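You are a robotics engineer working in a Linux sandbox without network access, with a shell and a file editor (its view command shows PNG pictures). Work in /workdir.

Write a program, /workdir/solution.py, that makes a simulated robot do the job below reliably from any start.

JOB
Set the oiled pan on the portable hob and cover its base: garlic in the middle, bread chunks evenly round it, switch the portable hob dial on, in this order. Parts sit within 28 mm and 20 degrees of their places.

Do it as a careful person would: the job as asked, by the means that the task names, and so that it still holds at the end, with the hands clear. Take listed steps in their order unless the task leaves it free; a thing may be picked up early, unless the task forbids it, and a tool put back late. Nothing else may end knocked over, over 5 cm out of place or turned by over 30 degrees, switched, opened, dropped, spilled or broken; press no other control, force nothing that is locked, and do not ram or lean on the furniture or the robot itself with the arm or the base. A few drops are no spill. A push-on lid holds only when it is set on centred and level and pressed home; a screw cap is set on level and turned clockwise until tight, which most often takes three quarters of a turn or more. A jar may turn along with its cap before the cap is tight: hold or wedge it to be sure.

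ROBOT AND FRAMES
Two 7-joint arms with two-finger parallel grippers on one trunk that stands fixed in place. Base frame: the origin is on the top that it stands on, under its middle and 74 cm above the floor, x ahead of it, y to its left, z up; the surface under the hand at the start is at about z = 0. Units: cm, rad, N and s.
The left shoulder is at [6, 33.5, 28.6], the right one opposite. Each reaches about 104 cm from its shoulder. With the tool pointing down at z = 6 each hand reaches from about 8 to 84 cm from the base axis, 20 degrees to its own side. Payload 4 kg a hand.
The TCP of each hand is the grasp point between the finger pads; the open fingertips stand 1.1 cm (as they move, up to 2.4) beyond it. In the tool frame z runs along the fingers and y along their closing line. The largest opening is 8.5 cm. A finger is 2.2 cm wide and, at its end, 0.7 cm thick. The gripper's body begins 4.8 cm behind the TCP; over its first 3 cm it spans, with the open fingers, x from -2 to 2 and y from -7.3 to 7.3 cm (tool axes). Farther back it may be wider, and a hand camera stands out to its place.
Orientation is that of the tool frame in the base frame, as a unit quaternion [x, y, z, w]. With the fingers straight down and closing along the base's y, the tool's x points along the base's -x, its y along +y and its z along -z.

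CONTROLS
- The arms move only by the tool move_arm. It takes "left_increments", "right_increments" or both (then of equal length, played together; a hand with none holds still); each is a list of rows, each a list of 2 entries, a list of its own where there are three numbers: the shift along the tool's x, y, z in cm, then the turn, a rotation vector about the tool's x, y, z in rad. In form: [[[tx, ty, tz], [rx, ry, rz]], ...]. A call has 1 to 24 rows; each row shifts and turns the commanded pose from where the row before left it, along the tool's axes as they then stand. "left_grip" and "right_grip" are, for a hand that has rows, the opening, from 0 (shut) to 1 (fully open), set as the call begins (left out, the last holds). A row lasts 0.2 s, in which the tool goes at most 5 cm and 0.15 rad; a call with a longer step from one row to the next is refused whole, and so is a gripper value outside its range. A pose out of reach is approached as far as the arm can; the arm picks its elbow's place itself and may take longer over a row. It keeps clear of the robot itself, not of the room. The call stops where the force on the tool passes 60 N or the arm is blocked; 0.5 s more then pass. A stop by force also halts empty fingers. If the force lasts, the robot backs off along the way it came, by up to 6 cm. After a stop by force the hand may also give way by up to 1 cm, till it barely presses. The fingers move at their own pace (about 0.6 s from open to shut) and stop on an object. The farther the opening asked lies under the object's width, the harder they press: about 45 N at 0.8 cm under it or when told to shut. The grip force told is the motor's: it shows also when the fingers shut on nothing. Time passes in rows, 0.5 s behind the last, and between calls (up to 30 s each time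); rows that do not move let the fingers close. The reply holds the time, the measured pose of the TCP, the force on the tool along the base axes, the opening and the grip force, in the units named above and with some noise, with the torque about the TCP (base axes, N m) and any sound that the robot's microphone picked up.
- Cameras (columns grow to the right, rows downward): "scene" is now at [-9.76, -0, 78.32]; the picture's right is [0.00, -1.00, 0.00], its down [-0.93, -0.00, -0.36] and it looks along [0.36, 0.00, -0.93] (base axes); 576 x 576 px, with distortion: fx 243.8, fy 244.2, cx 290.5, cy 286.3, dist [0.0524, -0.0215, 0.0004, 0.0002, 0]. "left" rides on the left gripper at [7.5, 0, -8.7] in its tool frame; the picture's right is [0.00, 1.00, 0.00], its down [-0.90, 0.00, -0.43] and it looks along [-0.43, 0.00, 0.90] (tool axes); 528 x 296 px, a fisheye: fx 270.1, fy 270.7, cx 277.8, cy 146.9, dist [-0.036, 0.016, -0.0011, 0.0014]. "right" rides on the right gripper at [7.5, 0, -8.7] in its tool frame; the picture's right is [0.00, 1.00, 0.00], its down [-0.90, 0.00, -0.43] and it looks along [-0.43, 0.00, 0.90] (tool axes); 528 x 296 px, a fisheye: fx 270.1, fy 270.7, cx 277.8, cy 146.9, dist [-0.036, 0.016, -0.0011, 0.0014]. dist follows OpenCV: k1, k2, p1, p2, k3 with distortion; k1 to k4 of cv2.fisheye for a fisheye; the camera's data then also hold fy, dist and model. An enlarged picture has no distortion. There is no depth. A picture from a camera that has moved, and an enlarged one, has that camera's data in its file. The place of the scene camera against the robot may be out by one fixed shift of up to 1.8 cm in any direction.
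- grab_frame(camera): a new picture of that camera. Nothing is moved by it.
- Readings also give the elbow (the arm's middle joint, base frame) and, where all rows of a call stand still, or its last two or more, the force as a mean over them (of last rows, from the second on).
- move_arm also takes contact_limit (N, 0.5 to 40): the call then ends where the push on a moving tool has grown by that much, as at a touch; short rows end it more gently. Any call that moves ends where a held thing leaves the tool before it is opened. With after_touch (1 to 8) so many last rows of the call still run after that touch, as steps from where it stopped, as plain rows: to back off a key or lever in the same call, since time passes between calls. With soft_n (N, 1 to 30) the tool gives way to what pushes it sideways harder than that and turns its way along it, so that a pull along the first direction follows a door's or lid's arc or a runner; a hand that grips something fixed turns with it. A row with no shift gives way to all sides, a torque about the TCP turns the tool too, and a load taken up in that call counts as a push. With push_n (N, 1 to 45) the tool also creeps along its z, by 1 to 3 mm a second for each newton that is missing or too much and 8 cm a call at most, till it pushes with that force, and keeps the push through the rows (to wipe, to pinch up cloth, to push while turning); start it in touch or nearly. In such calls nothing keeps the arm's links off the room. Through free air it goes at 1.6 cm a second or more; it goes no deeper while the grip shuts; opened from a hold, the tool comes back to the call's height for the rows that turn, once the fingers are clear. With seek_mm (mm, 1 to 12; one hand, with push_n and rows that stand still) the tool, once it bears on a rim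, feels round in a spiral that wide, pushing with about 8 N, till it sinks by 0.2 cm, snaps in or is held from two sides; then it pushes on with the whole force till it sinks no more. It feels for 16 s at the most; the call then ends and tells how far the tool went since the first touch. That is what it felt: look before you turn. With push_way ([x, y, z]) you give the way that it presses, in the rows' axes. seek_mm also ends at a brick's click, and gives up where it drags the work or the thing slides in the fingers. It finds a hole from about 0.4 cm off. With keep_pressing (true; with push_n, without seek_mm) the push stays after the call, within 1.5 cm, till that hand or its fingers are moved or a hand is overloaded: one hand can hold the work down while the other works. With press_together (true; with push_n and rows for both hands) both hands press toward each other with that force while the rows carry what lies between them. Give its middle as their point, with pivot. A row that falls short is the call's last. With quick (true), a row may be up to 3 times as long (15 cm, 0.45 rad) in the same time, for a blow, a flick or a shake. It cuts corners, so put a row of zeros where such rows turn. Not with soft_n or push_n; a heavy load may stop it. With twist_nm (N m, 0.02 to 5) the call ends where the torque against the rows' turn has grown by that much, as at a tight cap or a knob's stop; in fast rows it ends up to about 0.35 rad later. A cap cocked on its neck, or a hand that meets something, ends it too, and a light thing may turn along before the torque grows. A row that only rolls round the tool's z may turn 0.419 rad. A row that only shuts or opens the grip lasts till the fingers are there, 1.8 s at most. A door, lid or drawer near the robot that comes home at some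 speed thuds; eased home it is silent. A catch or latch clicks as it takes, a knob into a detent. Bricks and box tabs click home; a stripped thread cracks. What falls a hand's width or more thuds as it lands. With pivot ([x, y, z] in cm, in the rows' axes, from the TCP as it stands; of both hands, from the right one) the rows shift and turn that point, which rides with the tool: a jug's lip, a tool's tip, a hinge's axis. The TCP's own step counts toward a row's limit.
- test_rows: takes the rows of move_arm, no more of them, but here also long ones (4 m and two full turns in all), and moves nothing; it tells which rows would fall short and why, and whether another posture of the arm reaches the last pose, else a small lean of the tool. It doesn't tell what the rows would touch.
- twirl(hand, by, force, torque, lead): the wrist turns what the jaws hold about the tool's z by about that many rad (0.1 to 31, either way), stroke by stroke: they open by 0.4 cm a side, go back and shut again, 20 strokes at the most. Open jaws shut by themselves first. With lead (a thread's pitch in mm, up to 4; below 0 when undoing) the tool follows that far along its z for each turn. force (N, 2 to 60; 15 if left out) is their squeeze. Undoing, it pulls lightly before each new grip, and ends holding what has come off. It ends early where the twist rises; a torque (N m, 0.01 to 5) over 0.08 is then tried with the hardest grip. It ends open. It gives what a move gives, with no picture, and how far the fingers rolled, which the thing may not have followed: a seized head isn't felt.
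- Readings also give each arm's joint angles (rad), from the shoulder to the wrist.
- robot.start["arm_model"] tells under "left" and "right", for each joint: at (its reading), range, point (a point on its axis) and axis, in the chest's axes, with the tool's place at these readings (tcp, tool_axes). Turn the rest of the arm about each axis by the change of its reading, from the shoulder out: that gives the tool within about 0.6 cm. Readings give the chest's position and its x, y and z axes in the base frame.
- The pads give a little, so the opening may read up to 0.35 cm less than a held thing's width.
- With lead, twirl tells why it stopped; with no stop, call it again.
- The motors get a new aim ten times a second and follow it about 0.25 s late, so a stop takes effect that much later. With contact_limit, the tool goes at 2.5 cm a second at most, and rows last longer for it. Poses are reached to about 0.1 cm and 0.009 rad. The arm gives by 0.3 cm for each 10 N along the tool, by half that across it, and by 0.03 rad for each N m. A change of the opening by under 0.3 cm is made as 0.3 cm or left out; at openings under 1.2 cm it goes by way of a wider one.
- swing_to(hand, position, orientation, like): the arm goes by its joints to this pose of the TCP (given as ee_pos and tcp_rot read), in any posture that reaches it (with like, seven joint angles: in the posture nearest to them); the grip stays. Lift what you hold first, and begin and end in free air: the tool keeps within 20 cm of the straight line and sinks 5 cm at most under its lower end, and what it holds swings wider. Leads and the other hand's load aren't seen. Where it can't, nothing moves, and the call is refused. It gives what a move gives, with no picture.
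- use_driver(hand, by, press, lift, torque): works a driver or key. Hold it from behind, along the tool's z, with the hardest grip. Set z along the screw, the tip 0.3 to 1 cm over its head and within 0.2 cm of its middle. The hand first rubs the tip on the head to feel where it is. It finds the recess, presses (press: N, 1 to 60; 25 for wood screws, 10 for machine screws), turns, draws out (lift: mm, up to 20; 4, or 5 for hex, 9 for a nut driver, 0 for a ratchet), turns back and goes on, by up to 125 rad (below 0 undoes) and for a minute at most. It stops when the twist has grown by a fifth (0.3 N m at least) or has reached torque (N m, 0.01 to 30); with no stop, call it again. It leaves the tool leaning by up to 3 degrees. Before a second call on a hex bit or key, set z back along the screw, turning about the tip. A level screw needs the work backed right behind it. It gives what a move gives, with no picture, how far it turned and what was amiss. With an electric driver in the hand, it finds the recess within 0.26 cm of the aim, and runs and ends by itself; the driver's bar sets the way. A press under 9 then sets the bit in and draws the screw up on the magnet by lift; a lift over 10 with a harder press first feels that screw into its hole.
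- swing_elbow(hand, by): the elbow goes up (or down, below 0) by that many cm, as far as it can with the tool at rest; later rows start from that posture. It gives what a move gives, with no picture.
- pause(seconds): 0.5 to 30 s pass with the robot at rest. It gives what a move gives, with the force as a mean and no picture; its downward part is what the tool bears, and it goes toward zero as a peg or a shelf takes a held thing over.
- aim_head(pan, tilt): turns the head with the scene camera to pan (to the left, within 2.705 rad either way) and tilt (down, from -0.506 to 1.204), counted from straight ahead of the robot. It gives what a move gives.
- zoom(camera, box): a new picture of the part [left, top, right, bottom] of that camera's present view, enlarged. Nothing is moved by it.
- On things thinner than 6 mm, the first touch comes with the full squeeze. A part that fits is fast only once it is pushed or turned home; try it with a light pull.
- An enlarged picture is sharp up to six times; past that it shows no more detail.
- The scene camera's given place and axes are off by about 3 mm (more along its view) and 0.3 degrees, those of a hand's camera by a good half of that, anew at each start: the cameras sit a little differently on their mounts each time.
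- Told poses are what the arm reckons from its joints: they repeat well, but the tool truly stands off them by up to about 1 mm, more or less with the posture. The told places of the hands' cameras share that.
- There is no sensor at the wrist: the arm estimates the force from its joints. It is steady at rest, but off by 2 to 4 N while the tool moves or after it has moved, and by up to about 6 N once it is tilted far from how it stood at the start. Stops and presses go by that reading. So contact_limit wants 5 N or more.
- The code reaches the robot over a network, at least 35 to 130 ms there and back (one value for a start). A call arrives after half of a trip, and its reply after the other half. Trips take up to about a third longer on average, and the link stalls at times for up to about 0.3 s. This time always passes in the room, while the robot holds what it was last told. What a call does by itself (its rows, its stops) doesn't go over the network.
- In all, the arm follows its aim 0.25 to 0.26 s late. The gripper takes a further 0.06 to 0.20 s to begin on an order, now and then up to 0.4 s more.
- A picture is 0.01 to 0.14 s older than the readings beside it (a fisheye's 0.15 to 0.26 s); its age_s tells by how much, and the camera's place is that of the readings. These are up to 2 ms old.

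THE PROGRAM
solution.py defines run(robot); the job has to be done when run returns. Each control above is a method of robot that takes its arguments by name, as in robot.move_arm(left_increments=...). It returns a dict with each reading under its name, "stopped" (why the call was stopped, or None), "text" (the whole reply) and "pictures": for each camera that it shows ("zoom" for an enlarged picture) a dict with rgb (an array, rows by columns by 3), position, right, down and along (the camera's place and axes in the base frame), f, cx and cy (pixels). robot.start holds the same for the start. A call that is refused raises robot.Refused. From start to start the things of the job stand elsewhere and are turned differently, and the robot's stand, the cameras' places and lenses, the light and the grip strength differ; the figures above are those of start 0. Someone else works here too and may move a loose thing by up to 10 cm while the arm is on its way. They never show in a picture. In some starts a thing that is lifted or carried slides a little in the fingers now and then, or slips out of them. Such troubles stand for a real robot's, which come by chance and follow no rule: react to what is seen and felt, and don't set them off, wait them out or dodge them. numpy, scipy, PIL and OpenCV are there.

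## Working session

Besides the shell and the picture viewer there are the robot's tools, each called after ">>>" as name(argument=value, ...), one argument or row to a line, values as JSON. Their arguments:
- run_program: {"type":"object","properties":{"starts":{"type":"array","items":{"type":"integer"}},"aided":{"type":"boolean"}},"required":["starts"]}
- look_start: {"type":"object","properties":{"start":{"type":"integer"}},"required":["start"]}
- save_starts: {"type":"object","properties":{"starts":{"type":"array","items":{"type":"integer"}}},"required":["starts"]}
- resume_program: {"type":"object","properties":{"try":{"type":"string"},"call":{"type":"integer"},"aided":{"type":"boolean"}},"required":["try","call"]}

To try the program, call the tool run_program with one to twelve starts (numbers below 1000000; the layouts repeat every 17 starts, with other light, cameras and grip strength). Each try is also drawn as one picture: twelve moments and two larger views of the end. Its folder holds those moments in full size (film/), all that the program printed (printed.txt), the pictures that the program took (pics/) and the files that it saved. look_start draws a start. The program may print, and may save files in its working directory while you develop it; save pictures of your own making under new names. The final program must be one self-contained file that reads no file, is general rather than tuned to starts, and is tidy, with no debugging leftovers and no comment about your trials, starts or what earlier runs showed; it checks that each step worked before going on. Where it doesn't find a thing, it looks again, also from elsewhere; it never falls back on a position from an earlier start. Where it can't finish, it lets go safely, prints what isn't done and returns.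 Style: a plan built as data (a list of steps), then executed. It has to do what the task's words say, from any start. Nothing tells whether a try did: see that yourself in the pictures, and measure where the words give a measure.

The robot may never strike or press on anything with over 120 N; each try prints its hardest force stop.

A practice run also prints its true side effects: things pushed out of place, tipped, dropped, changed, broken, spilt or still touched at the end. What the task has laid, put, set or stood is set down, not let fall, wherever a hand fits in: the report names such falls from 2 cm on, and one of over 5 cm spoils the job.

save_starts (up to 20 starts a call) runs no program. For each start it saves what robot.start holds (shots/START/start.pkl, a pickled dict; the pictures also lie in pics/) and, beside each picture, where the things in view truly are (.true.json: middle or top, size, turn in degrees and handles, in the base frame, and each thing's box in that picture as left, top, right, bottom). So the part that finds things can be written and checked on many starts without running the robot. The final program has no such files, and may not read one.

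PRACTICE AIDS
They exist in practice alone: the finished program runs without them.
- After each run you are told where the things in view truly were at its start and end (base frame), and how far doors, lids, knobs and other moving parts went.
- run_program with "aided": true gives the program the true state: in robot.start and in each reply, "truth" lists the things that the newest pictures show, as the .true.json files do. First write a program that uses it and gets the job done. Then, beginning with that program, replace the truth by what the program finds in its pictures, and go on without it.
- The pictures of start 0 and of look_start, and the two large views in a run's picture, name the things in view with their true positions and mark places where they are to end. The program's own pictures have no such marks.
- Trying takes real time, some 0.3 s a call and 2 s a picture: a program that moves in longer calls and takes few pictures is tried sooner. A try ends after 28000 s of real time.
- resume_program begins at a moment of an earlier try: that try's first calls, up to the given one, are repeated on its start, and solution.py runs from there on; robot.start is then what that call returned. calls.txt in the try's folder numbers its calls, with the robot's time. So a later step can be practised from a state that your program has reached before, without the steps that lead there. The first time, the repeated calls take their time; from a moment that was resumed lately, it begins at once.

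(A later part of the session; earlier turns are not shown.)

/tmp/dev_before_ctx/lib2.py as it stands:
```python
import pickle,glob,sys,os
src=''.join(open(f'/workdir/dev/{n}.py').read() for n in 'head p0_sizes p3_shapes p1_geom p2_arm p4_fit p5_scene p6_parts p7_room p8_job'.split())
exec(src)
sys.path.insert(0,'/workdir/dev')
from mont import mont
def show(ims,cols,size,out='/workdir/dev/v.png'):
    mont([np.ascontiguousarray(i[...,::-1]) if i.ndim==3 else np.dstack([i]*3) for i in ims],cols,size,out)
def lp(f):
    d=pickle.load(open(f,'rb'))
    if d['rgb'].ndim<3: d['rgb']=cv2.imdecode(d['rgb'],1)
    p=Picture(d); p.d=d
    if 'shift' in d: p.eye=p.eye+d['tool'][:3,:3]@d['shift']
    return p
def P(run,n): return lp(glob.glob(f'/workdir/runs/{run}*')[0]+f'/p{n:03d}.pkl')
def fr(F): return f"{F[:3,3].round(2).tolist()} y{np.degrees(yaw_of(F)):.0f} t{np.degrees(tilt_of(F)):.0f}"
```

```bash
cd /workdir && ls runs | tail -12; for s in 20 24; do echo == $s; cut -c1-230 runs/034_start$s/log.txt | head -60; done
```

```text
028_start3
029_start3
030_start3
031_start3
032_start3
033_start13
033_start3
034_start19
034_start20
034_start24
034_start26
034_start29
== 20
[34] look_at_dial [23.7, 6.98, 7.3] y44 t0 shift [0. 0. 0.] TRUE [23.8, 6.9, 6.3] yNone tNone 
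[44] look_at_dial [23.79, 7.1, 7.3] y44 t0 shift [0. 0. 0.] TRUE [23.8, 6.9, 6.3] yNone tNone 
[60] survey (24s) shift [ 0.02 -0.07  0.  ] hob [38.74, 13.54, 5.2] y0 t0 board [35.0, -14.85, 1.6] y0 t0 leaflet [52.4, -14.5, 0.0] y0 t27 call 30
[60] !!     g[23.0, -1.2, 0.8]y177 t151 | b[39.9, -30.5, 1.5]y-112 | b[42.6, -14.8, 3.2]y86 | b[24.1, -22.0, 3.1]y158 | b[34.9, -22.6, 3.2]y-2 | b[19.2, -9.5, 1.6]y-103 | b[35.3, -7.3, 3.2]y0 | b[32.1, -29.3, 1.6]y-55 | b[49.4, -7
[100] measure_pan [39.6, 42.36, 0.0] y136 t0 TRUE [34.5, 46.7, 3.3] y-133.0 t0 
[128] lower_pan [38.88, 13.53, 5.2] y120 t0 
[145] measure_pan [38.74, 13.78, 5.2] y122 t0 TRUE [35.3, 19.0, 8.5] y-148.0 t0 
[169] examine [23.04, -1.08, 0.91] y177 t151 q0.95 p24 TRUE [23.1, -1.2, 0.8] y176.0 t151 
[189] glance True [23.0, -1.1, 0.91] y176 t151 q1.13 p25 TRUE [23.1, -1.2, 0.8] y176.0 t151 
[201] STOP row 3 (right hand): the held thing left the tool
[214] pick cost 3.9 w3.36 gap 0.7 slant 8 3.30>3.29/0.0 2.75>3.08/7.7 DRAG goal [13.04, -1.08, 0.91] y177 t151 call 93 
[215] STOP row 4 (right hand): the held thing left the tool
[215] !! lay a garlic clove in place 0: the right arm ended 8.9 cm and 0.01 rad short (stopped in row 4 (right hand): the held thing left the tool; the commanded pose is now the measured one)
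[216] holds True F0.0 [21.94, -1.0, 0.8] y177 t151 TRUE [22.0, -1.3, 0.9] y-175.0 t139 
[235] measure_pan [38.74, 13.78, 5.2] y122 t0 TRUE [35.3, 19.0, 8.5] y-148.0 t0 
[256] survey (1s) shift [ 0.02 -0.07  0.  ] hob [38.74, 13.54, 5.2] y0 t0 board [35.0, -14.85, 1.6] y0 t0 leaflet [52.4, -14.5, 0.0] y0 t27 call 128
[256] !!     g[23.0, -1.3, 0.9]y-171 t151 | b[19.2, -9.5, 1.6]y-103 | b[42.6, -14.8, 3.2]y86 | b[39.9, -30.5, 1.5]y-112 | b[24.1, -22.0, 3.1]y158 | b[34.9, -22.6, 3.2]y-2 | b[35.3, -7.3, 3.2]y0 | b[49.4, -7.7, 2.2]y-12 t35 | b[32.
[285] examine [23.03, -1.19, 0.88] y-169 t151 q1.01 p44 TRUE [23.1, -1.2, 0.8] y-168.0 t151 
[301] glance True [22.97, -1.19, 0.88] y-169 t151 q1.10 p45 TRUE [23.1, -1.2, 0.8] y-168.0 t151 
[321] STOP row 3 (right hand): the held thing left the tool
[342] pick cost 6.0 w3.35 gap 0.7 slant 5 2.90>2.97/0.1 2.35>2.48/2.7 DRAG goal [13.03, -1.19, 0.88] y-169 t151 call 177 
[343] STOP row 4 (right hand): the held thing left the tool
[343] !! lay a garlic clove in place 0: the right arm ended 9.0 cm and 0.01 rad short (stopped in row 4 (right hand): the held thing left the tool; the commanded pose is now the measured one)
[344] holds True F0.7 [22.05, -1.2, 0.98] y-169 t150 TRUE [21.9, -1.8, 0.8] y-135.0 t151 
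[363] measure_pan [38.74, 13.78, 5.2] y122 t0 TRUE [35.3, 19.0, 8.5] y-148.0 t0 
[382] survey (1s) shift [ 0.02 -0.07  0.  ] hob [38.74, 13.54, 5.2] y0 t0 board [35.0, -14.8, 1.6] y0 t0 leaflet [52.4, -14.5, 0.0] y0 t27 call 210
[382] !!     g[22.8, -1.7, 0.9]y-135 t151 | b[42.6, -14.8, 3.2]y86 | b[39.9, -30.5, 1.5]y-112 | b[19.2, -9.5, 1.6]y-103 | b[24.1, -22.0, 3.1]y158 | b[34.9, -22.6, 3.2]y-2 | b[49.4, -7.7, 2.2]y-12 t35 | b[35.3, -7.3, 3.2]y0 | b[32.
[410] examine [22.8, -1.65, 0.89] y-132 t151 q1.05 p63 TRUE [22.8, -1.7, 0.8] y-132.0 t151 
[426] glance True [22.79, -1.63, 0.89] y-132 t151 q0.98 p64 TRUE [22.8, -1.7, 0.8] y-132.0 t151 
[440] pick cost 7.8 w2.57 gap 0.7 slant 15 2.74>2.76/0.0 2.19>2.31/3.7 DRAG goal [15.8, -1.65, 0.89] y-132 t151 call 234 
[464] examine [15.91, -1.43, 0.91] y-132 t165 q1.14 p68 TRUE [15.9, -1.4, 0.8] y-134.0 t159 
[483] glance True [16.01, -1.38, 0.91] y-133 t165 q1.03 p69 TRUE [15.9, -1.4, 0.8] y-134.0 t159 
[501] STOP row 8 (right hand): the held thing left the tool
[501] pick cost 14.8 w3.31 gap 0.7 slant 5 3.55>3.57/0.1 3.00>3.18/6.1 goal [39.5, -45.0, 1.11] y161 t104 call 265 
[509] holds False F0.0 [39.51, -44.98, 6.16] y161 t104 TRUE [3.9, 9.3, 0.9] y-158.0 t0 
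[509] !! lay a garlic clove in place 0: the garlic clove has slipped
[509] holds False F0.0 [39.51, -44.98, 6.16] y161 t104 TRUE [3.9, 9.3, 0.9] y-158.0 t0 
[527] measure_pan [38.74, 13.78, 5.2] y122 t0 TRUE [35.3, 19.0, 8.5] y-148.0 t0 
[546] survey (16s) shift [ 0.02 -0.07  0.  ] hob [38.74, 13.54, 5.2] y0 t0 board [35.0, -14.8, 1.6] y0 t0 leaflet [52.4, -14.5, 0.0] y0 t27 call 297
[546] !!     b[42.6, -14.8, 3.2]y86 | g[22.0, -19.0, 0.8]y98 t69 | b[19.2, -9.5, 1.6]y-103 | b[39.9, -30.5, 1.5]y-112 | b[24.1, -22.0, 3.1]y158 | b[34.9, -22.6, 3.2]y-2 | b[35.3, -7.3, 3.2]y0 | b[32.1, -29.3, 1.6]y-55 | b[49.4, -7
[576] examine [21.82, -19.1, 0.12] y-98 t83 q0.55 p89 TRUE [3.9, 9.3, 0.9] y-158.0 t0 
[576] !! lay a garlic clove in place 0: the fingers cannot get at a garlic clove
[605] measure_pan [38.74, 13.78, 5.2] y122 t0 TRUE [35.3, 19.0, 8.5] y-148.0 t0 
[624] survey (2s) shift [ 0.02 -0.07  0.  ] hob [38.74, 13.54, 5.2] y0 t0 board [35.0, -14.8, 1.6] y0 t0 leaflet [52.4, -14.5, 0.0] y0 t27 call 332
[624] !!     b[42.6, -14.8, 3.2]y86 | b[19.2, -9.5, 1.6]y-103 | b[24.1, -22.0, 3.1]y158 | b[39.9, -30.5, 1.5]y-112 | b[34.9, -22.6, 3.2]y-2 | b[49.4, -7.7, 2.2]y-12 t35 | b[35.3, -7.3, 3.2]y0 | b[32.1, -29.3, 1.6]y-55 | g[21.8, -1
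[634] examine [21.74, -18.98, 0.75] y-96 t0 q0.66 p105 TRUE [3.9, 9.3, 0.9] y-158.0 t0 
[634] !! lay a garlic clove in place 0: the fingers cannot get at a garlic clove
[666] measure_pan [38.74, 13.78, 5.2] y122 t0 TRUE [35.3, 19.0, 8.5] y-148.0 t0 
[682] survey (16s) shift [ 0.02 -0.07  0.  ] hob [38.74, 13.54, 5.2] y0 t0 board [35.0, -14.85, 1.6] y0 t0 leaflet [52.4, -14.5, 0.0] y0 t27 call 364
[682] !!     b[42.6, -14.8, 3.2]y86 | b[24.1, -22.0, 3.1]y170 | b[19.2, -9.5, 1.6]y-103 | b[39.9, -30.5, 1.5]y-112 | b[34.9, -22.6, 3.2]y-2 | b[49.4, -7.7, 2.2]y-12 t35 | b[35.3, -7.3, 3.2]y0 | b[32.1, -29.3, 1.6]y-55 | g[34.3, 29
[708] examine [34.4, 29.73, 0.78] y141 t0 q0.61 p121 TRUE [3.9, 9.3, 0.9] y-158.0 t0 
[708] !! lay a garlic clove in place 0: the fingers cannot get at a garlic clove
[735] measure_pan [38.74, 13.78, 5.2] y122 t0 TRUE [35.3, 19.0, 8.5] y-148.0 t0 
[755] survey (1s) shift [ 0.02 -0.07  0.  ] hob [38.74, 13.54, 5.2] y0 t0 board [35.0, -14.8, 1.6] y0 t0 leaflet [52.4, -14.5, 0.0] y0 t27 call 396
[755] !!     b[42.6, -14.8, 3.2]y86 | b[19.2, -9.5, 1.6]y-103 | b[39.9, -30.5, 1.5]y-112 | b[24.1, -22.0, 3.1]y170 | b[34.9, -22.6, 3.2]y-2 | b[35.3, -7.3, 3.2]y0 | b[49.4, -7.7, 2.2]y-12 t35 | b[32.1, -29.3, 1.6]y-55 | g[34.4, 29
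[768] examine [34.42, 29.72, 0.8] y141 t0 q0.61 p137 TRUE [3.9, 9.3, 0.9] y-158.0 t0 
[768] !! lay a garlic clove in place 0: the fingers cannot get at a garlic clove
[796] measure_pan [38.74, 13.78, 5.2] y122 t0 TRUE [35.3, 19.0, 8.5] y-148.0 t0 
[816] survey (2s) shift [ 0.02 -0.07  0.  ] hob [38.74, 13.54, 5.2] y0 t0 board [35.0, -14.8, 1.6] y0 t0 leaflet [52.4, -14.5, 0.0] y0 t27 call 429
[816] !!     b[42.6, -14.8, 3.2]y86 | b[19.2, -9.5, 1.6]y-103 | b[39.9, -30.5, 1.5]y-112 | b[24.1, -22.0, 3.1]y170 | b[34.9, -22.6, 3.2]y-2 | b[35.3, -7.3, 3.2]y0 | b[32.1, -29.3, 1.6]y-55 | b[49.4, -7.7, 2.2]y-12 t35 | g[34.4, 29
== 24
[32] look_at_dial [23.71, 2.26, 7.3] y46 t0 shift [0. 0. 0.] TRUE [23.8, 1.9, 6.3] yNone tNone 
[41] look_at_dial [24.07, 1.81, 7.3] y44 t0 shift [0. 0. 0.] TRUE [23.8, 1.9, 6.3] yNone tNone 
[56] survey (21s) shift [0.26 0.12 0.05] hob [38.89, 8.53, 5.2] y0 t0 board [35.85, -19.5, 1.6] y3 t0 leaflet [52.8, -19.75, 0.0] y0 t27 call 30
[56] !!     g[46.5, -7.1, 0.8]y5 | b[19.7, -6.8, 1.5]y176 | b[43.4, -18.8, 2.9]y94 | b[47.4, -26.4, 3.0]y115 | b[32.1, -37.3, 1.4]y-156 | b[42.5, -36.1, 1.5]y-168 | b[18.9, -26.1, 1.4]y-59 | b[33.5, -29.4, 2.9]y3 | b[22.1, -34.6, 
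[91] measure_pan [41.57, 39.25, 0.0] y150 t0 TRUE [36.1, 42.5, 3.3] y-120.0 t0 
[117] lower_pan [38.77, 8.49, 5.2] y120 t0 
[134] measure_pan [39.13, 8.77, 5.2] y118 t0 TRUE [36.0, 14.2, 8.5] y-151.0 t0 
[141] examine [46.55, -7.1, 2.41] y10 t0 q1.03 p22 TRUE [46.5, -7.2, 2.5] y12.0 t0 
[162] glance True [46.54, -7.15, 2.41] y11 t0 q0.91 p23 TRUE [46.5, -7.2, 2.5] y12.0 t0 
[187] !! lay a garlic clove in place 0: the fingers found no garlic clove
[200] measure_pan [39.13, 8.77, 5.2] y118 t0 TRUE [36.0, 14.2, 8.5] y-151.0 t0 
[218] survey (17s) shift [0.26 0.12 0.05] hob [38.89, 8.53, 5.2] y0 t0 board [35.85, -19.15, 1.6] y4 t0 leaflet [52.8, -19.75, 0.0] y0 t27 call 112
[218] !!     g[40.5, -13.2, 2.3]y10 | b[43.4, -18.8, 2.9]y94 | b[47.4, -26.4, 3.0]y115 | b[32.1, -37.3, 1.4]y-156 | b[18.9, -26.1, 1.4]y-59 | b[42.5, -36.1, 1.5]y-168 | b[33.5, -29.4, 2.9]y3 | b[19.7, -6.8, 1.5]y176 | b[22.1, -34.
[240] examine [40.57, -13.2, 2.55] y12 t0 q1.24 p39 TRUE [40.5, -13.3, 2.5] y11.0 t0 
[248] glance True [40.61, -13.26, 2.55] y11 t0 q1.08 p40 TRUE [40.5, -13.3, 2.5] y11.0 t0 
[262] STOP row 8 (right hand): the held thing left the tool
[262] pick cost 1.3 w2.26 gap 0.7 slant 0 2.58>2.56/0.0 2.03>2.21/5.3 goal [39.13, 8.77, 6.55] y-92 t0 call 128 
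[268] holds False F0.0 [39.14, 8.75, 11.7] y-92 t0 TRUE [39.6, -5.9, 1.0] y-171.0 t91 
[268] !! lay a garlic clove in place 0: the garlic clove has slipped
[268] holds False F0.0 [39.14, 8.75, 11.7] y-92 t0 TRUE [39.6, -5.9, 1.0] y-171.0 t91 
[280] measure_pan [39.21, 8.77, 5.2] y120 t0 TRUE [36.0, 14.2, 8.5] y-151.0 t0 
[298] survey (22s) shift [0.26 0.12 0.05] hob [38.89, 8.53, 5.2] y0 t0 board [35.85, -19.15, 1.6] y4 t0 leaflet [52.8, -19.75, 0.0] y0 t27 call 159
[298] !!     g[39.6, -5.9, 0.4]y-175 t85 | b[43.4, -18.8, 2.9]y94 | b[47.4, -26.4, 3.0]y115 | b[18.9, -26.1, 1.4]y-59 | b[32.1, -37.3, 1.4]y-156 | b[19.7, -6.8, 1.5]y176 | b[42.5, -36.1, 1.5]y-168 | b[33.5, -29.4, 2.9]y3 | b[22.0,
[348] examine [39.64, -5.85, 1.06] y-172 t85 q0.91 p60 TRUE [39.6, -5.9, 1.0] y-171.0 t91 
[348] !! lay a garlic clove in place 0: the fingers cannot get at a garlic clove
[381] measure_pan [39.13, 8.77, 5.2] y118 t0 TRUE [36.0, 14.2, 8.5] y-151.0 t0 
[399] survey (3s) shift [0.26 0.12 0.05] hob [38.89, 8.53, 5.2] y0 t0 board [35.85, -19.15, 1.6] y4 t0 leaflet [52.8, -19.75, 0.0] y0 t27 call 199
[399] !!     b[43.4, -18.8, 2.9]y94 | b[47.4, -26.4, 3.0]y115 | b[18.9, -26.1, 1.4]y-59 | b[42.5, -36.1, 1.5]y-168 | b[32.1, -37.3, 1.4]y-156 | b[33.5, -29.4, 2.9]y3 | b[19.7, -6.8, 1.5]y176 | g[39.6, -5.9, 1.1]y-172 t85 | b[22.4,
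[415] examine [39.68, -5.87, 1.2] y179 t75 q0.79 p78 TRUE [39.6, -5.9, 1.0] y-171.0 t91 
[415] !! lay a garlic clove in place 0: the fingers cannot get at a garlic clove
[448] measure_pan [39.13, 8.77, 5.2] y118 t0 TRUE [36.0, 14.2, 8.5] y-151.0 t0 
[465] survey (19s) shift [0.26 0.12 0.05] hob [38.89, 8.53, 5.2] y0 t0 board [35.85, -19.15, 1.6] y4 t0 leaflet [52.8, -19.75, 0.0] y0 t27 call 234
[465] !!     g[39.5, -6.0, 0.2]y-177 t85 | b[43.4, -18.8, 2.9]y94 | b[47.4, -26.4, 3.0]y115 | b[18.9, -26.1, 1.4]y-59 | b[32.1, -37.3, 1.4]y-156 | b[42.5, -36.1, 1.5]y-168 | b[22.2, -34.2, 1.3]y-119 | b[33.5, -29.4, 2.9]y3 | b[19.
[510] examine [39.66, -5.87, 1.11] y-173 t82 q0.90 p96 TRUE [39.6, -5.9, 1.0] y-171.0 t91 
[510] !! lay a garlic clove in place 0: the fingers cannot get at a garlic clove
[544] measure_pan [39.13, 8.77, 5.2] y118 t0 TRUE [36.0, 14.2, 8.5] y-151.0 t0 
[562] survey (22s) shift [0.26 0.12 0.05] hob [38.89, 8.53, 5.2] y0 t0 board [35.85, -19.15, 1.6] y4 t0 leaflet [52.8, -19.75, 0.0] y0 t27 call 273
[562] !!     g[39.5, -6.0, 0.4]y-7 t81 | b[43.4, -18.8, 2.9]y94 | b[47.4, -26.4, 3.0]y115 | b[18.9, -26.1, 1.4]y-59 | b[42.5, -36.1, 1.5]y-168 | b[22.2, -34.2, 1.3]y-119 | b[32.1, -37.3, 1.4]y-156 | b[33.5, -29.4, 2.9]y3 | b[19.7,
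[608] examine [39.65, -5.9, 1.12] y-173 t88 q0.90 p114 TRUE [39.6, -5.9, 1.0] y-171.0 t91 
[608] !! lay a garlic clove in place 0: the fingers cannot get at a garlic clove
[644] measure_pan [39.21, 8.77, 5.2] y120 t0 TRUE [36.0, 14.2, 8.5] y-151.0 t0 
[663] survey (2s) shift [0.26 0.12 0.05] hob [38.89, 8.53, 5.2] y0 t0 board [35.85, -19.15, 1.6] y4 t0 leaflet [52.8, -19.75, 0.0] y0 t27 call 312
[663] !!     b[43.4, -18.8, 2.9]y94 | b[22.2, -34.2, 1.3]y-119 | b[47.4, -26.4, 3.0]y115 | b[18.9, -26.1, 1.4]y-59 | b[42.5, -36.1, 1.5]y-168 | b[32.1, -37.3, 1.4]y-156 | b[19.7, -6.8, 1.5]y176 | b[33.5, -29.4, 2.9]y3 | g[39.6, -5
[678] examine [39.67, -5.92, 1.27] y180 t72 q0.79 p132 TRUE [39.6, -5.9, 1.0] y-171.0 t91 
[678] !! lay a garlic clove in place 0: the fingers cannot get at a garlic clove
[712] measure_pan [39.21, 8.77, 5.2] y118 t0 TRUE [36.0, 14.2, 8.5] y-151.0 t0 
[729] survey (24s) shift [0.26 0.12 0.05] hob [38.89, 8.53, 5.2] y0 t0 board [35.85, -19.15, 1.6] y4 t0 leaflet [52.8, -19.75, 0.0] y0 t27 call 348
[729] !!     g[39.4, -6.0, 0.5]y-7 t82 | b[43.4, -18.8, 2.9]y94 | b[47.4, -26.4, 3.0]y115 | b[42.5, -36.1, 1.5]y-168 | b[18.9, -26.1, 1.4]y-59 | b[32.1, -37.3, 1.4]y-156 | b[22.2, -34.2, 1.3]y-119 | b[33.5, -29.4, 2.9]y3 | b[19.7,
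[782] examine [39.67, -5.86, 1.12] y-175 t82 q0.90 p150 TRUE [39.6, -5.9, 1.0] y-171.0 t91 
[782] !! lay a garlic clove in place 0: the fingers cannot get at a garlic clove
[816] measure_pan [39.13, 8.85, 5.2] y120 t0 TRUE [36.0, 14.2, 8.5] y-151.0 t0 
[833] survey (1s) shift [0.26 0.12 0.05] hob [38.89, 8.53, 5.2] y0 t0 board [35.85, -19.15, 1.6] y4 t0 leaflet [52.8, -19.75, 0.0] y0 t27 call 388
[833] !!     b[43.4, -18.8, 2.9]y94 | b[22.2, -34.2, 1.3]y-119 | b[47.4, -26.4, 3.0]y115 | b[18.9, -26.1, 1.4]y-59 | b[42.5, -36.1, 1.5]y-168 | b[32.1, -37.3, 1.4]y-156 | b[33.5, -29.4, 2.9]y3 | b[19.7, -6.8, 1.5]y176 | g[39.7, -5
[847] examine [39.68, -5.94, 1.19] y-178 t80 q0.78 p168 TRUE [39.6, -5.9, 1.0] y-171.0 t91 
[847] !! lay a garlic clove in place 0: the fingers cannot get at a garlic clove
[878] !! Not done: lay a garlic clove in place 0; lay a bread chunk in place 1; lay a bread chunk in place 2; lay a bread chunk in place 3; lay a bread chunk in place 4; lay a bread chunk in place 5; lay a bread chunk in place 6; 
[878] END real 964 cpu 315 pics 168 calls 401
```

```bash
cd /workdir && cat dev/p5_scene.py; cut -c1-200 runs/034_start26/log.txt | head -30
```

```text
# ------------------------------------------------------------------ finding the hob, the pan, the board and the leaflet

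def match(pictures, feature, pattern, size, middle, reach, step, yaws=(0.0,)):
    """The level pose near a point at which a feature is most where a pattern is +1 and least where it is -1."""
    ticks, span = (step * np.arange(-count, count + 1) for count in (round(size / step), round(reach / step) + round(size / step)))
    grid = middle + lattice(span, span)
    seen = [picture.shows(grid) for picture in pictures]
    layers = [feature(picture.sample(picture.rgb, grid)) * mask for picture, mask in zip(pictures, seen)]
    field = (np.sum(layers, axis=0) / np.maximum(np.sum(seen, axis=0), 1)).astype(np.float32)
    best = None, -np.inf
    for yaw in yaws:
        signs = pattern(*np.moveaxis(carry(spin(2, -yaw), lattice(ticks, ticks)), -1, 0)[:2])
        kernel = (signs > 0) / (signs > 0).sum() - (signs < 0) / (signs < 0).sum()
        _, score, _, (across, down) = cv2.minMaxLoc(cv2.matchTemplate(field, kernel.astype(np.float32), cv2.TM_CCORR))
        if score > best[1]:
            best = upright(grid[down + len(ticks) // 2, across + len(ticks) // 2], yaw), score
    return best


def rim_of(value, inner, edge, outer):
    return 1.0 * ((inner <= value) & (value < edge)) - ((edge <= value) & (value < outer))


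def ramp(value, low, high):
    return np.clip((value - np.float32(low)) / (high - low), 0, 1)


def table_tone(pictures):
    """The tones of the bare table, which is the brightest large thing in view."""
    grid = lattice(np.arange(12, 48, 0.5), np.arange(-45, 45, 0.5))
    tone = np.vstack([tones(picture.sample(picture.rgb, grid))[picture.shows(grid)] for picture in pictures])
    return np.median(tone[tone[:, 2] > np.percentile(tone[:, 2], 70)], axis=0)


def find_hob(pictures):
    """The frame in the middle of the hob's white ring, turned so that the dial is where it belongs."""
    def thin_line(rgb):
        return ramp(cv2.morphologyEx(tones(rgb)[..., 2], cv2.MORPH_TOPHAT, np.ones((5, 5))), 0.1, 0.6)

    ring, clear = match(pictures, thin_line, lambda x, y: rim_of(abs(np.hypot(x, y) - RING_RADIUS), 0, 0.25, 0.8),
                        10, np.array([35, 0, HOB_TOP]), 35, 0.2)
    hob, bright = match(pictures, lambda rgb: ramp(rgb[..., 1], 50, 110),
                        lambda x, y: rim_of(np.hypot(x - DIAL[0], y - DIAL[1]), 0, DIAL_RADIUS, 2.6),
                        19, ring[:3, 3] + DIAL[2] * UP, 0, 0.2, turns(240))
    return raised(hob, -DIAL[2]) if clear > 0.2 and bright > 0.3 else None


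def find_dial(picture, near):
    """The frame on the dial's top, with x along its red pointer."""
    top, bright = match([picture], lambda rgb: ramp(rgb[..., 1], 45, 80),
                        lambda x, y: rim_of(np.hypot(x, y), 0.7 * DIAL_RADIUS, DIAL_RADIUS, 1.25 * DIAL_RADIUS),
                        2.2, near, 1.5, 0.03)
    dial, red = match([picture], lambda rgb: ramp(tones(rgb)[..., 0], 0.15, 0.5),
                      lambda x, y: rim_of(abs(y), 0, 0.12, 0.5) * (abs(x - 0.9) < 0.4), 1.5, top[:3, 3], 0, 0.03, turns(180))
    return dial if bright > 0.3 and red > 0.15 else None


def find_oil(pictures, white, near, reach):
    """The middle of the oil in a pan that stands near a point, and how well it is seen."""
    def olive(rgb):
        tone = tones(rgb, white)
        return ramp(tone[..., 1] - 1.5 * abs(tone[..., 0]), 0.1, 0.25)

    return match(pictures, olive, lambda x, y: rim_of(np.hypot(x, y), OIL_RADIUS - 1.2, OIL_RADIUS, OIL_RADIUS + 1.2),
                 10, near + PAN_FLOOR * UP, reach, max(0.08, reach / 150))


def find_pan(pictures, white, near, reach):
    """The frame under the middle of the pan's base, with x along its handle."""
    oil, oily = find_oil(pictures, white, near, reach)
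    pan, dark = match(pictures, lambda rgb: 1 - ramp(rgb[..., 1], 45, 80),
                      lambda x, y: rim_of(abs(y), 0, 1.0, 2.4) * (abs(x - 19) < 4),
                      24, oil[:3, 3] + (HANDLE[:, 2].mean() - PAN_FLOOR) * UP, 0, 0.25, turns(180))
    return raised(pan, near[2] - pan[2, 3]) if oily > 0.3 and dark > 0.25 else None


def find_board(pictures, white):
    """The frame on the middle of the board's top."""
    def search(near, reach, step, yaws):
        return match(pictures, lambda rgb: ramp(tones(rgb, white)[..., 0], 0.1, 0.3),
                     lambda x, y: rim_of(np.maximum(abs(x), abs(y)), BOARD_HALF - 2, BOARD_HALF, BOARD_HALF + 2),
                     20, near, reach, step, yaws)

    board, _ = search(np.array([35, -15, BOARD_TOP]), 40, 0.5, turns(72)[:18])
    board, brown = search(board[:3, 3], 1.2, 0.15, yaw_of(board) + np.linspace(-0.06, 0.06, 13))
    return board if brown > 0.35 else None


def find_leaflet(pictures):
    """The frame at the middle of the leaflet's foot, z up its face: the sloping plane on which the pictures agree."""
    face = np.roll(lattice(np.arange(-70, 50, 0.25), np.arange(0.5, 9, 0.25)), 1, axis=-1)
    window = np.ones(int(8 * LEAFLET_HALF))
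    best = None, 0.0
    for ahead in np.arange(38, 68, 0.4):
        for yaw in np.linspace(-0.12, 0.12, 9):
            frame = upright((ahead, -25, 0), yaw) @ spin(1, LEAFLET_LEAN) @ pose((0, 25, 0))
            points = carry(frame, face)
            layers = [tones(picture.sample(picture.rgb, points))[..., 2] for picture in pictures]
            layers = np.array([np.tanh(6 * (layer - blurred(layer, 2.5))) * picture.shows(points, 3)
                               for layer, picture in zip(layers, pictures)])
            agree = np.convolve((layers.sum(0) ** 2 - (layers ** 2).sum(0)).mean(0), window / len(window), "same")
            if agree.max() > best[1]:
                best = frame @ pose((0, face[0, agree.argmax(), 1], 0)), agree.max()
    return best[0] if best[1] > 0.2 else None
[31] look_at_dial [23.98, 1.86, 7.3] y46 t0 shift [0. 0. 0.] TRUE [23.8, 1.9, 6.3] yNone tNone 
[42] look_at_dial [23.62, 2.19, 7.3] y46 t0 shift [0. 0. 0.] TRUE [23.8, 1.9, 6.3] yNone tNone 
[58] survey (20s) shift [-0.23 -0.06 -0.04] hob [38.8, 8.52, 5.2] y0 t0 board [36.15, -20.0, 1.6] y-2 t0 leaflet [52.8, -19.75, 0.0] y0 t27 call 30
[58] !!     g[49.3, -31.0, 0.9]y-116 | b[42.9, -24.1, 3.1]y-56 | b[27.9, -26.3, 3.2]y90 | b[35.3, -27.5, 3.2]y92 | b[36.6, -12.4, 3.1]y-5 | b[23.1, -33.5, 1.6]y-19 | b[42.2, -36.8, 1.6]y-66 | b[22.0, 
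[91] measure_pan [26.76, 33.83, 0.0] y-26 t0 TRUE [32.4, 30.7, 3.3] y64.0 t0 
[120] lower_pan [38.75, 8.52, 5.2] y76 t1 
[135] measure_pan [39.28, 8.95, 0.0] y82 t0 TRUE [40.7, 14.7, 8.5] y167.0 t0 
[135] !! set the pan on the hob: no grip on the pan's rim can take it to the hob
[150] measure_pan [39.28, 9.01, 0.0] y82 t0 TRUE [40.7, 14.7, 8.5] y167.0 t0 
[150] !! set the pan on the hob: no grip on the pan's rim can take it to the hob
[166] measure_pan [39.28, 9.11, 0.0] y82 t0 TRUE [40.7, 14.7, 8.5] y167.0 t0 
[166] !! set the pan on the hob: no grip on the pan's rim can take it to the hob
[181] measure_pan [39.29, 8.93, 0.0] y82 t0 TRUE [40.7, 14.7, 8.5] y167.0 t0 
[181] !! set the pan on the hob: no grip on the pan's rim can take it to the hob
[197] measure_pan [39.28, 9.03, 0.0] y82 t0 TRUE [40.7, 14.7, 8.5] y167.0 t0 
[197] !! set the pan on the hob: no grip on the pan's rim can take it to the hob
[213] measure_pan [39.28, 9.03, 0.0] y72 t0 TRUE [40.7, 14.7, 8.5] y167.0 t0 
[213] !! set the pan on the hob: no grip on the pan's rim can take it to the hob
[229] measure_pan [39.29, 8.93, 0.0] y82 t0 TRUE [40.7, 14.7, 8.5] y167.0 t0 
[229] !! set the pan on the hob: no grip on the pan's rim can take it to the hob
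[248] measure_pan [39.29, 8.85, 0.0] y82 t0 TRUE [40.7, 14.7, 8.5] y167.0 t0 
[248] !! set the pan on the hob: no grip on the pan's rim can take it to the hob
[263] measure_pan [39.29, 9.01, 0.0] y82 t0 TRUE [40.7, 14.7, 8.5] y167.0 t0 
[263] !! set the pan on the hob: no grip on the pan's rim can take it to the hob
[268] !! Not done: set the pan on the hob; lay a garlic clove in place 0; lay a bread chunk in place 1; lay a bread chunk in place 2; lay a bread chunk in place 3; lay a bread chunk in place 4; lay a 
[268] END real 278 cpu 33 pics 54 calls 132
```

```bash
cd /workdir && ls runs/034_start29 | grep -v '^p[0-9]' ; cat runs/034_start29/printed.txt | cut -c1-150; for f in runs/0{18,19,20,21,23,24,25,34}_*/log.txt; do grep -B3 -m3 -E "holds False" $f | grep -E "pick|holds False|STOP" | cut -c1-170 | sed "s|^|$(echo $f | cut -d/ -f2) |"; done 2>/dev/null | head -70
```

```text
calls.txt
film
film.png
log.txt
pics
printed.txt
solution.py
   
lay a bread chunk in place 4: the right arm ended 14.7 cm and 1.75 rad short (stopped in r
   
lay a bread chunk in place 6: the right arm ended 27.3 cm and 0.42 rad short (stopped in r
   
   
Done: the pan is on the hob with its base covered, and the hob is on.
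025_start0 [820] STOP row 3 (right hand): the held thing left the tool
025_start0 [821] holds False F0.1 [10.09, -12.02, 6.52] y163 t96 TRUE [10.0, -12.3, 1.5] y162.0 t101 
025_start0 [821] holds False F0.1 [10.09, -12.02, 6.52] y163 t96 TRUE [10.0, -12.3, 1.5] y162.0 t101 
025_start0 [935] pick cost 5.1 w3.02 gap 0.7 slant 31 3.34>3.32/0.1 2.79>2.83/1.3 goal [36.5, -24.0, 3.83] y-29 t24 call 475 
025_start0 [940] STOP row 21 (right hand): the held thing left the tool
025_start0 [940] holds False F0.1 [25.79, -18.67, 11.89] y50 t76 TRUE [24.0, -22.4, 2.9] y61.0 t166 
025_start15 [312] pick cost 1.6 w3.67 gap 0.7 slant 0 5.07>5.11/0.0 3.52>3.51/0.3 goal [33.34, 7.86, 7.2] y180 t0 call 157 
025_start15 [320] holds False F0.1 [33.38, 7.9, 12.38] y-180 t0 TRUE [39.0, 13.5, 7.2] y90.0 t0 
025_start15 [320] holds False F0.1 [33.38, 7.9, 12.38] y-180 t0 TRUE [39.0, 13.5, 7.2] y90.0 t0 
025_start15 [809] pick cost 5.9 w3.94 gap 0.7 slant 11 3.57>3.59/0.1 3.02>3.04/0.6 goal [39.5, -19.5, 3.69] y-68 t24 call 433 
025_start15 [818] holds False F0.1 [39.47, -19.49, 8.72] y-68 t24 TRUE [41.8, -23.1, 2.8] y130.0 t165 
025_start3 [211] STOP row 3 (right hand): the held thing left the tool
025_start3 [212] STOP row 3 (right hand): the held thing left the tool
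025_start3 [212] holds False F0.1 [22.79, -1.37, 2.4] y165 t115 TRUE [22.4, -1.1, 0.8] y160.0 t151 
025_start3 [735] pick cost 2.3 w3.67 gap 0.7 slant 0 3.99>4.03/0.1 3.44>3.48/0.9 goal [43.55, 9.72, 7.2] y-43 t0 call 396 
025_start3 [740] holds False F0.0 [43.67, 9.66, 12.24] y-43 t0 TRUE [44.5, 14.1, 7.2] y3.0 t0 
025_start3 [740] holds False F0.0 [43.67, 9.66, 12.24] y-43 t0 TRUE [44.5, 14.1, 7.2] y3.0 t0 
034_start20 [501] STOP row 8 (right hand): the held thing left the tool
034_start20 [501] pick cost 14.8 w3.31 gap 0.7 slant 5 3.55>3.57/0.1 3.00>3.18/6.1 goal [39.5, -45.0, 1.11] y161 t104 call 265 
034_start20 [509] holds False F0.0 [39.51, -44.98, 6.16] y161 t104 TRUE [3.9, 9.3, 0.9] y-158.0 t0 
034_start20 [509] holds False F0.0 [39.51, -44.98, 6.16] y161 t104 TRUE [3.9, 9.3, 0.9] y-158.0 t0 
034_start24 [262] STOP row 8 (right hand): the held thing left the tool
034_start24 [262] pick cost 1.3 w2.26 gap 0.7 slant 0 2.58>2.56/0.0 2.03>2.21/5.3 goal [39.13, 8.77, 6.55] y-92 t0 call 128 
034_start24 [268] holds False F0.0 [39.14, 8.75, 11.7] y-92 t0 TRUE [39.6, -5.9, 1.0] y-171.0 t91 
034_start24 [268] holds False F0.0 [39.14, 8.75, 11.7] y-92 t0 TRUE [39.6, -5.9, 1.0] y-171.0 t91 
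034_start29 [564] pick cost 2.3 w3.67 gap 0.7 slant 0 3.99>3.96/0.0 3.44>3.36/2.2 goal [34.11, 18.55, 7.2] y135 t0 call 294 
034_start29 [568] STOP row 14 (right hand): the held thing left the tool
034_start29 [568] holds False F0.1 [48.06, -4.9, 14.1] y111 t1 TRUE [49.1, -2.0, 2.1] y157.0 t42 
```

```bash
cd /workdir && grep -h -E "pick cost .* w(1\.[0-9]+|2\.[0-5][0-9]*) " -A1 runs/0*/log.txt | grep -v '^--' | cut -c1-150 | head -50
```

```text
[207] pick cost 1.4 w2.26 gap 0.7 slant 0 1.84>2.21/10.9 goal [34.84, 3.6, 6.55] y-90 t0 call 97 
[211] in hand F10.4 p29 [34.86, 3.67, 11.52] y-90 t0 TRUE [34.7, 3.7, 11.5] y-89.0 t0
[163] pick cost 2.7 w2.26 gap 0.7 slant 15 1.84>2.21/11.0 goal [39.6, 8.44, 6.55] y-94 t0 call 71 
[168] in hand F10.4 p24 [39.57, 8.42, 11.5] y-94 t0 TRUE [39.6, 8.5, 11.5] y-94.0 t0
[209] pick cost 1.5 w2.26 gap 0.7 slant 0 1.92>2.21/9.7 goal [35.0, 3.44, 6.55] y-90 t0 call 96 
[212] in hand F9.2 p29 [34.95, 3.49, 11.55] y-90 t0 TRUE [34.8, 3.4, 11.6] y-89.0 t0
[166] pick cost 2.8 w2.26 gap 0.7 slant 15 1.92>2.19/12.3 goal [39.76, -1.72, 6.55] y-90 t0 call 73 
[173] in hand F11.2 p24 [39.82, -1.74, 11.53] y-90 t0 TRUE [39.8, -1.6, 11.6] y-86.0 t1
[179] pick cost 1.4 w2.26 gap 0.7 slant 0 1.92>2.2/7.1 goal [38.8, 13.8, 6.55] y-90 t0 call 76 
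[186] in hand F6.8 p24 [38.83, 13.74, 11.52] y-90 t0 TRUE [38.9, 13.7, 11.6] y-90.0 t1
[168] pick cost 2.7 w2.26 gap 0.7 slant 15 1.92>2.18/11.7 goal [39.72, 8.0, 6.55] y-90 t0 call 76 
[176] in hand F11.7 p24 [39.74, 7.94, 11.51] y-90 t0 TRUE [39.8, 8.2, 11.5] y-90.0 t0
[224] pick cost 1.4 w2.26 gap 0.7 slant 0 1.92>2.2/7.6 goal [39.28, 13.72, 6.55] y-90 t0 call 102 
[231] in hand F8.0 p28 [39.22, 13.71, 11.68] y-90 t0 TRUE [39.2, 13.8, 11.6] y-90.0 t1
[233] pick cost 3.4 w2.26 gap 0.7 slant 15 2.58>2.65/0.1 2.03>2.21/3.2 goal [34.5, 3.51, 6.55] y-92 t0 call 105 
[237] holds True F3.5 [34.52, 3.45, 11.72] y-92 t0 TRUE [34.4, 3.4, 11.8] y-92.0 t0 
[213] pick cost 4.9 w2.50 gap 0.7 slant 15 2.59>2.62/0.1 2.04>2.11/3.1 goal [33.76, 8.55, 6.55] y-90 t0 call 94 
[219] holds True F3.0 [33.74, 8.51, 11.54] y-90 t0 TRUE [33.7, 8.4, 11.5] y-100.0 t0 
[163] pick cost 2.8 w2.26 gap 0.7 slant 15 3.66>3.67/0.1 2.11>2.18/3.1 goal [38.89, 7.86, 6.55] y-90 t0 call 73 
[170] holds True F4.0 [38.99, 7.9, 11.36] y-90 t0 TRUE [39.1, 8.1, 11.3] y-90.0 t1 
[356] pick cost 1.3 w2.26 gap 0.7 slant 0 2.50>2.47/0.0 1.95>2.11/6.3 goal [38.94, 14.01, 6.55] y-88 t0 call 184 
[360] holds True F6.6 [38.93, 13.9, 11.64] y-88 t0 TRUE [39.0, 14.0, 11.4] y90.0 t151 
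[164] pick cost 2.8 w2.26 gap 0.7 slant 15 3.66>3.67/0.0 2.11>2.2/2.7 goal [39.27, 7.72, 6.55] y-94 t0 call 72 
[169] holds True F3.5 [39.32, 7.7, 11.64] y-94 t0 TRUE [39.4, 7.8, 11.6] y-94.0 t0 
[440] pick cost 7.8 w2.57 gap 0.7 slant 15 2.74>2.76/0.0 2.19>2.31/3.7 DRAG goal [15.8, -1.65, 0.89] y-132 t151 call 234 
[464] examine [15.91, -1.43, 0.91] y-132 t165 q1.14 p68 TRUE [15.9, -1.4, 0.8] y-134.0 t159 
[262] pick cost 1.3 w2.26 gap 0.7 slant 0 2.58>2.56/0.0 2.03>2.21/5.3 goal [39.13, 8.77, 6.55] y-92 t0 call 128 
[268] holds False F0.0 [39.14, 8.75, 11.7] y-92 t0 TRUE [39.6, -5.9, 1.0] y-171.0 t91 
[178] pick cost 1.4 w2.26 gap 0.7 slant 0 3.66>3.68/0.1 2.11>2.2/3.4 goal [38.56, 14.02, 6.55] y-90 t0 call 73 
[184] holds True F3.9 [38.64, 13.99, 11.56] y-90 t0 TRUE [38.6, 13.9, 11.4] y-90.0 t0 
```

```bash
cd /workdir && cat dev/g5.py; cut -c1-200 dev/p3_shapes.py | head -24; cat dev/p4_fit.py | sed -n 1,200p
```

```text
exec(open('dev/lib2.py').read())
import itertools
K=Clove(); V=pickle.load(open('data/gviews.pkl','rb'))
out=[]
for key,g in itertools.groupby(V,lambda v:(v[0].split('/')[1],str(v[1]['centre']),v[1]['yaw'])):
    g=list(g); t=g[0][1]
    for sub in ([g[:1],g[:2],g[1:3],g[2:4],g[:4]]):
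        if len(sub)<2: continue
        ps=[lp(f) for f,_ in sub]; c=np.array(t['centre']); room=Room([]); room.hob=ps[0].d['hob']
        S=[Sight(K,p,p.d['white'],c,room.covers(c)) for p in ps]
        F=fit_part(K,S,c+.1,[round(c[2]-.87,1)]); e=np.degrees(wrapped(yaw_of(F)-np.radians(t['yaw'])))
        out.append((abs(e),length(F[:3,3]-c),quality(S,F)))
        if abs(e)>7 or abs(np.degrees(tilt_of(F))-t['tilt'])>5 or out[-1][1]>.4: print(key[0],len(sub),t['centre'],t['yaw'],t['tilt'],fr(F),round(quality(S,F),2))
print(len(out),np.percentile(out,[5,50,90],axis=0).round(2))

# A bread chunk in its own frame: the corners of its hull, and the rims of its crust and of its cut underside.
CHUNK_HULL = np.array([
    [-2.34, 0.62, -1.5], [2.11, -1.42, -1.49], [1.29, -1.9, -1.48], [-1.82, -1, -1.44], [1.28, 1.39, -1.38],
    [2.33, -1, -1.24], [2.23, -1.46, -1.21], [-0.06, 1.74, -1.18], [-2.29, -0.7, -0.87], [-1.47, -1.74, -0.86],
    [0.93, 1.77, -0.53], [-2.19, 0.48, -0.5], [-0.06, -1.9, 0.04], [1.79, 0.98, 0.15], [-1.76, -1.25, 0.33],
    [2.35, -0.9, 0.71], [0.79, -1.53, 0.77], [1.56, 0.58, 0.92], [-0.88, 1.72, 1.02], [1.83, -0.74, 1.15],
    [-1.14, -1.08, 1.17], [-0.51, -1.31, 1.19], [-0.37, 1.61, 1.22], [-0.89, 1.69, 1.5]])
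CHUNK_CRUST = np.array([
    [-1.07, 1.62, 1.14], [-0.15, 1.62, 0.89], [1.58, 0.99, 0.54], [1.77, 0.09, 0.8], [2.15, -0.78, 0.59],
    [1.16, -1.11, 0.89], [0.17, -1.28, 1.16], [-0.08, -1.04, 1.21], [-0.87, -0.81, 1.33]])
CHUNK_CUT = np.array([
    [-2.23, 0.68, -1.5], [-0.57, -0.99, -1.5], [0.18, -1.3, -1.5], [0.31, -0.6, -1.5], [0.02, 0.43, -1.5],
    [-0.57, 1.15, -1.5]])

# The garlic clove as oval sections (x, y, z, half width, half height) from root to tip, and its flat underside.
CLOVE_SECTIONS = np.array([
    [-1.69, 0.28, -0.05, 0.25, 0.22], [-1.57, 0.26, -0.19, 0.52, 0.55], [-1.21, 0.17, -0.15, 0.82, 0.83],
    [-0.73, 0.08, -0.14, 1.02, 1], [-0.05, 0.03, -0.14, 1.13, 1], [0.48, 0.05, -0.13, 1.04, 0.99],
    [1.02, 0.13, -0.12, 0.78, 0.7], [1.4, 0.2, -0.13, 0.45, 0.42], [1.74, 0.31, -0.1, 0.1, 0.07]])
CLOVE_FLAT = -0.85
CLOVE_ROOT_AND_MIDDLE = np.array([[-1.5, 0.25, -0.15], [0, 0, -0.1]])

# How bread looks. Each row is a unit that weighs the eight traits of a pixel, adds a bias and, where the sum is


# ------------------------------------------------------------------ fitting shapes to pictures

def blurred(image, width):
    return cv2.GaussianBlur(image, (0, 0), width)


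def tones(rgb, white=0.0):
    """Redness, yellowness and brightness on a log scale, counted from those of the table."""
    red, green, blue = np.moveaxis(np.log(rgb.astype(np.float32) + 8), -1, 0)
    return np.stack([red - green, green - blue, green], -1) - np.float32(white)


def slopes(image):
    return cv2.Sobel(image, -1, 1, 0) / 8, cv2.Sobel(image, -1, 0, 1) / 8


def traits(rgb, white):
    """For each pixel its tones, near and wide, and how rough the picture is in its smoothest direction."""
    tone = tones(rgb, white)
    across, down = slopes(np.sqrt(rgb[..., 1].astype(np.float32)))
    rough = []
    for width in (1.0, 2.5):
        a, b, c = (blurred(product, width) for product in (across * across, down * down, across * down))
        rough.append(np.log((a + b) / 2 - np.hypot((a - b) / 2, c) + 1e-3) / 8 + 0.5)
    return np.dstack([blurred(tone, 0.6), blurred(tone, 2.5), *rough])


def bread_shares(rgb, white):
    """For each pixel the chances that it shows background, crumb, crust or the cut underside of a chunk."""
    hidden = np.maximum(traits(rgb, white) @ BREAD_NET[:, :8].T + BREAD_NET[:, 8], 0)
    odds = np.exp(np.clip(hidden @ BREAD_NET[:, 9:], -30, 30))
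    odds = np.dstack([np.ones_like(odds[..., 0]), odds])
    return odds / odds.sum(-1, keepdims=True)


def outline(pixels):
    """The convex outlines of many sets of pixels."""
    ways = heading(np.arange(32) * np.pi / 16)[:, :2]
    return np.take_along_axis(pixels, np.argmax(ways @ np.swapaxes(pixels, 1, 2), axis=2)[..., None], axis=1)


def along_edges(image, polygons):
    """The image's mean on each edge of many polygons, and the edges."""
    edges = np.roll(polygons, -1, 1) - polygons
    at = (polygons[:, :, None] + edges[:, :, None] * [[1 / 6], [1 / 2], [5 / 6]]).astype(np.float32)
    values = cv2.remap(image, at.reshape(len(at), -1, 2), None, cv2.INTER_LINEAR, borderMode=cv2.BORDER_REPLICATE)
    return values.reshape(*at.shape[:3], *image.shape[2:]).mean(2), edges


def row_sums(image):
    """Running sums along the rows, by which an image is summed over a polygon from its edges alone."""
    image = image.astype(np.float32)
    image[[0, -1]] = image[:, [0, -1]] = 0
    return np.cumsum(image, axis=1) - image / 2


def enclosed(sums, polygons):
    """An image's sum within each polygon, and the polygon's area; both are negative for one seen from behind."""
    values, edges = along_edges(sums, polygons)
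    return (values * edges[..., 1]).sum(1), ((polygons[..., 0] + edges[..., 0] / 2) * edges[..., 1]).sum(1)


def peaks(image, spacing, least, count):
    """The pixels (column, row) of an image's highest summits."""
    tops = (image > least) & (image == cv2.dilate(image, np.ones((2 * int(spacing) + 1,) * 2)))
    return np.argwhere(tops)[np.argsort(-image[tops])[:count], ::-1]


def jittered(frames, steps):
    """Each frame shifted and turned about its own origin by each of its steps."""
    turns = Rotation.from_rotvec(steps[..., 3:].reshape(-1, 3)).as_matrix().reshape(*steps.shape[:2], 3, 3)
    result = np.repeat(frames[:, None], steps.shape[1], axis=1)
    result[..., :3, :3] = turns @ result[..., :3, :3]
    result[..., :3, 3] += steps[..., :3]
    return result


def polished(score, frames, spread, rounds=14):
    """The frames moved uphill on a score by a narrowing random search, with their scores."""
    random = np.random.default_rng(0)
    for narrow in 0.82 ** np.arange(rounds):
        steps = random.normal(size=(len(frames), 48, 6)) * narrow * np.array(spread)
        ranks = np.argsort(-score(jittered(frames, steps).reshape(-1, 4, 4)).reshape(len(frames), -1))
        frames = jittered(frames, np.take_along_axis(steps, ranks[:, :6, None], 1).mean(1, keepdims=True))[:, 0]
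    return frames, score(frames)


def edge_field(rgb):
    """For each pixel the doubled direction of the edge through it; faint and stark edges count nearly alike."""
    across, down = slopes(blurred(np.sqrt(rgb.astype(np.float32)), 0.8))
    energy = (across ** 2 + down ** 2).sum(-1)
    field = np.dstack([(down ** 2 - across ** 2).sum(-1), -2 * (across * down).sum(-1)])
    return blurred(field / (0.4 * energy + 0.8 * blurred(energy, 3) + 0.01)[..., None], 1.5) * 1.4


def unlike_garlic(rgb, white):
    """How much each pixel is too colourful, too dark or too rough to be garlic."""
    red, yellow, bright, *_, rough, _ = np.moveaxis(traits(rgb, white), -1, 0)
    return np.clip(np.max([abs(red) / 0.1 - 1.5, abs(yellow) / 0.15 - 2, -2 * bright - 3.4, 6 * rough], axis=0), 0, 1)


def edge_support(field, polygons):
    """The share of each polygon's rim that runs along edges."""
    values, edges = along_edges(field, polygons)
    x, y, size = edges[..., 0], edges[..., 1], length(edges) + 1e-9
    return ((values[..., 0] * (x * x - y * y) + values[..., 1] * 2 * x * y) / size).sum(1) / size.sum(1)
```

```bash
cd /workdir && rm -f dev/v.png && python dev/mont.py 2 600 runs/034_start24/film/$(ls runs/034_start24/film | tail -1) start0/pics/000_scene.png; ls runs/034_start24/film; ls -la dev/v.png; cat dev/mont.py
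```

```text
00_0s.png
01_37s.png
02_89s.png
03_116s.png
04_155s.png
05_198s.png
06_267s.png
07_343s.png
08_437s.png
09_562s.png
10_704s.png
11_879s.png
-rw-r--r-- 1 agent agent 745856 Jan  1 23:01 dev/v.png
import sys,glob,cv2,numpy as np
def mont(files,cols,size,out='dev/v.png',label=True):
    ims=[]
    for f in files:
        im=cv2.imread(f) if isinstance(f,str) else f
        h,w=im.shape[:2]; im=cv2.resize(im,(size,int(size*h/w)),interpolation=cv2.INTER_AREA if w>size else cv2.INTER_CUBIC)
        if label and isinstance(f,str): cv2.putText(im,f.split('/')[-1][:-4],(3,14),0,0.45,(255,0,255),1)
        ims.append(im)
    H=max(i.shape[0] for i in ims)
    ims=[np.pad(i,((0,H-i.shape[0]),(0,0),(0,0))) for i in ims]
    while len(ims)%cols: ims.append(ims[0]*0)
    cv2.imwrite(out,np.vstack([np.hstack(ims[i:i+cols]) for i in range(0,len(ims),cols)]))
if __name__=='__main__':
    mont(sys.argv[3:],int(sys.argv[1]),int(sys.argv[2]))
```

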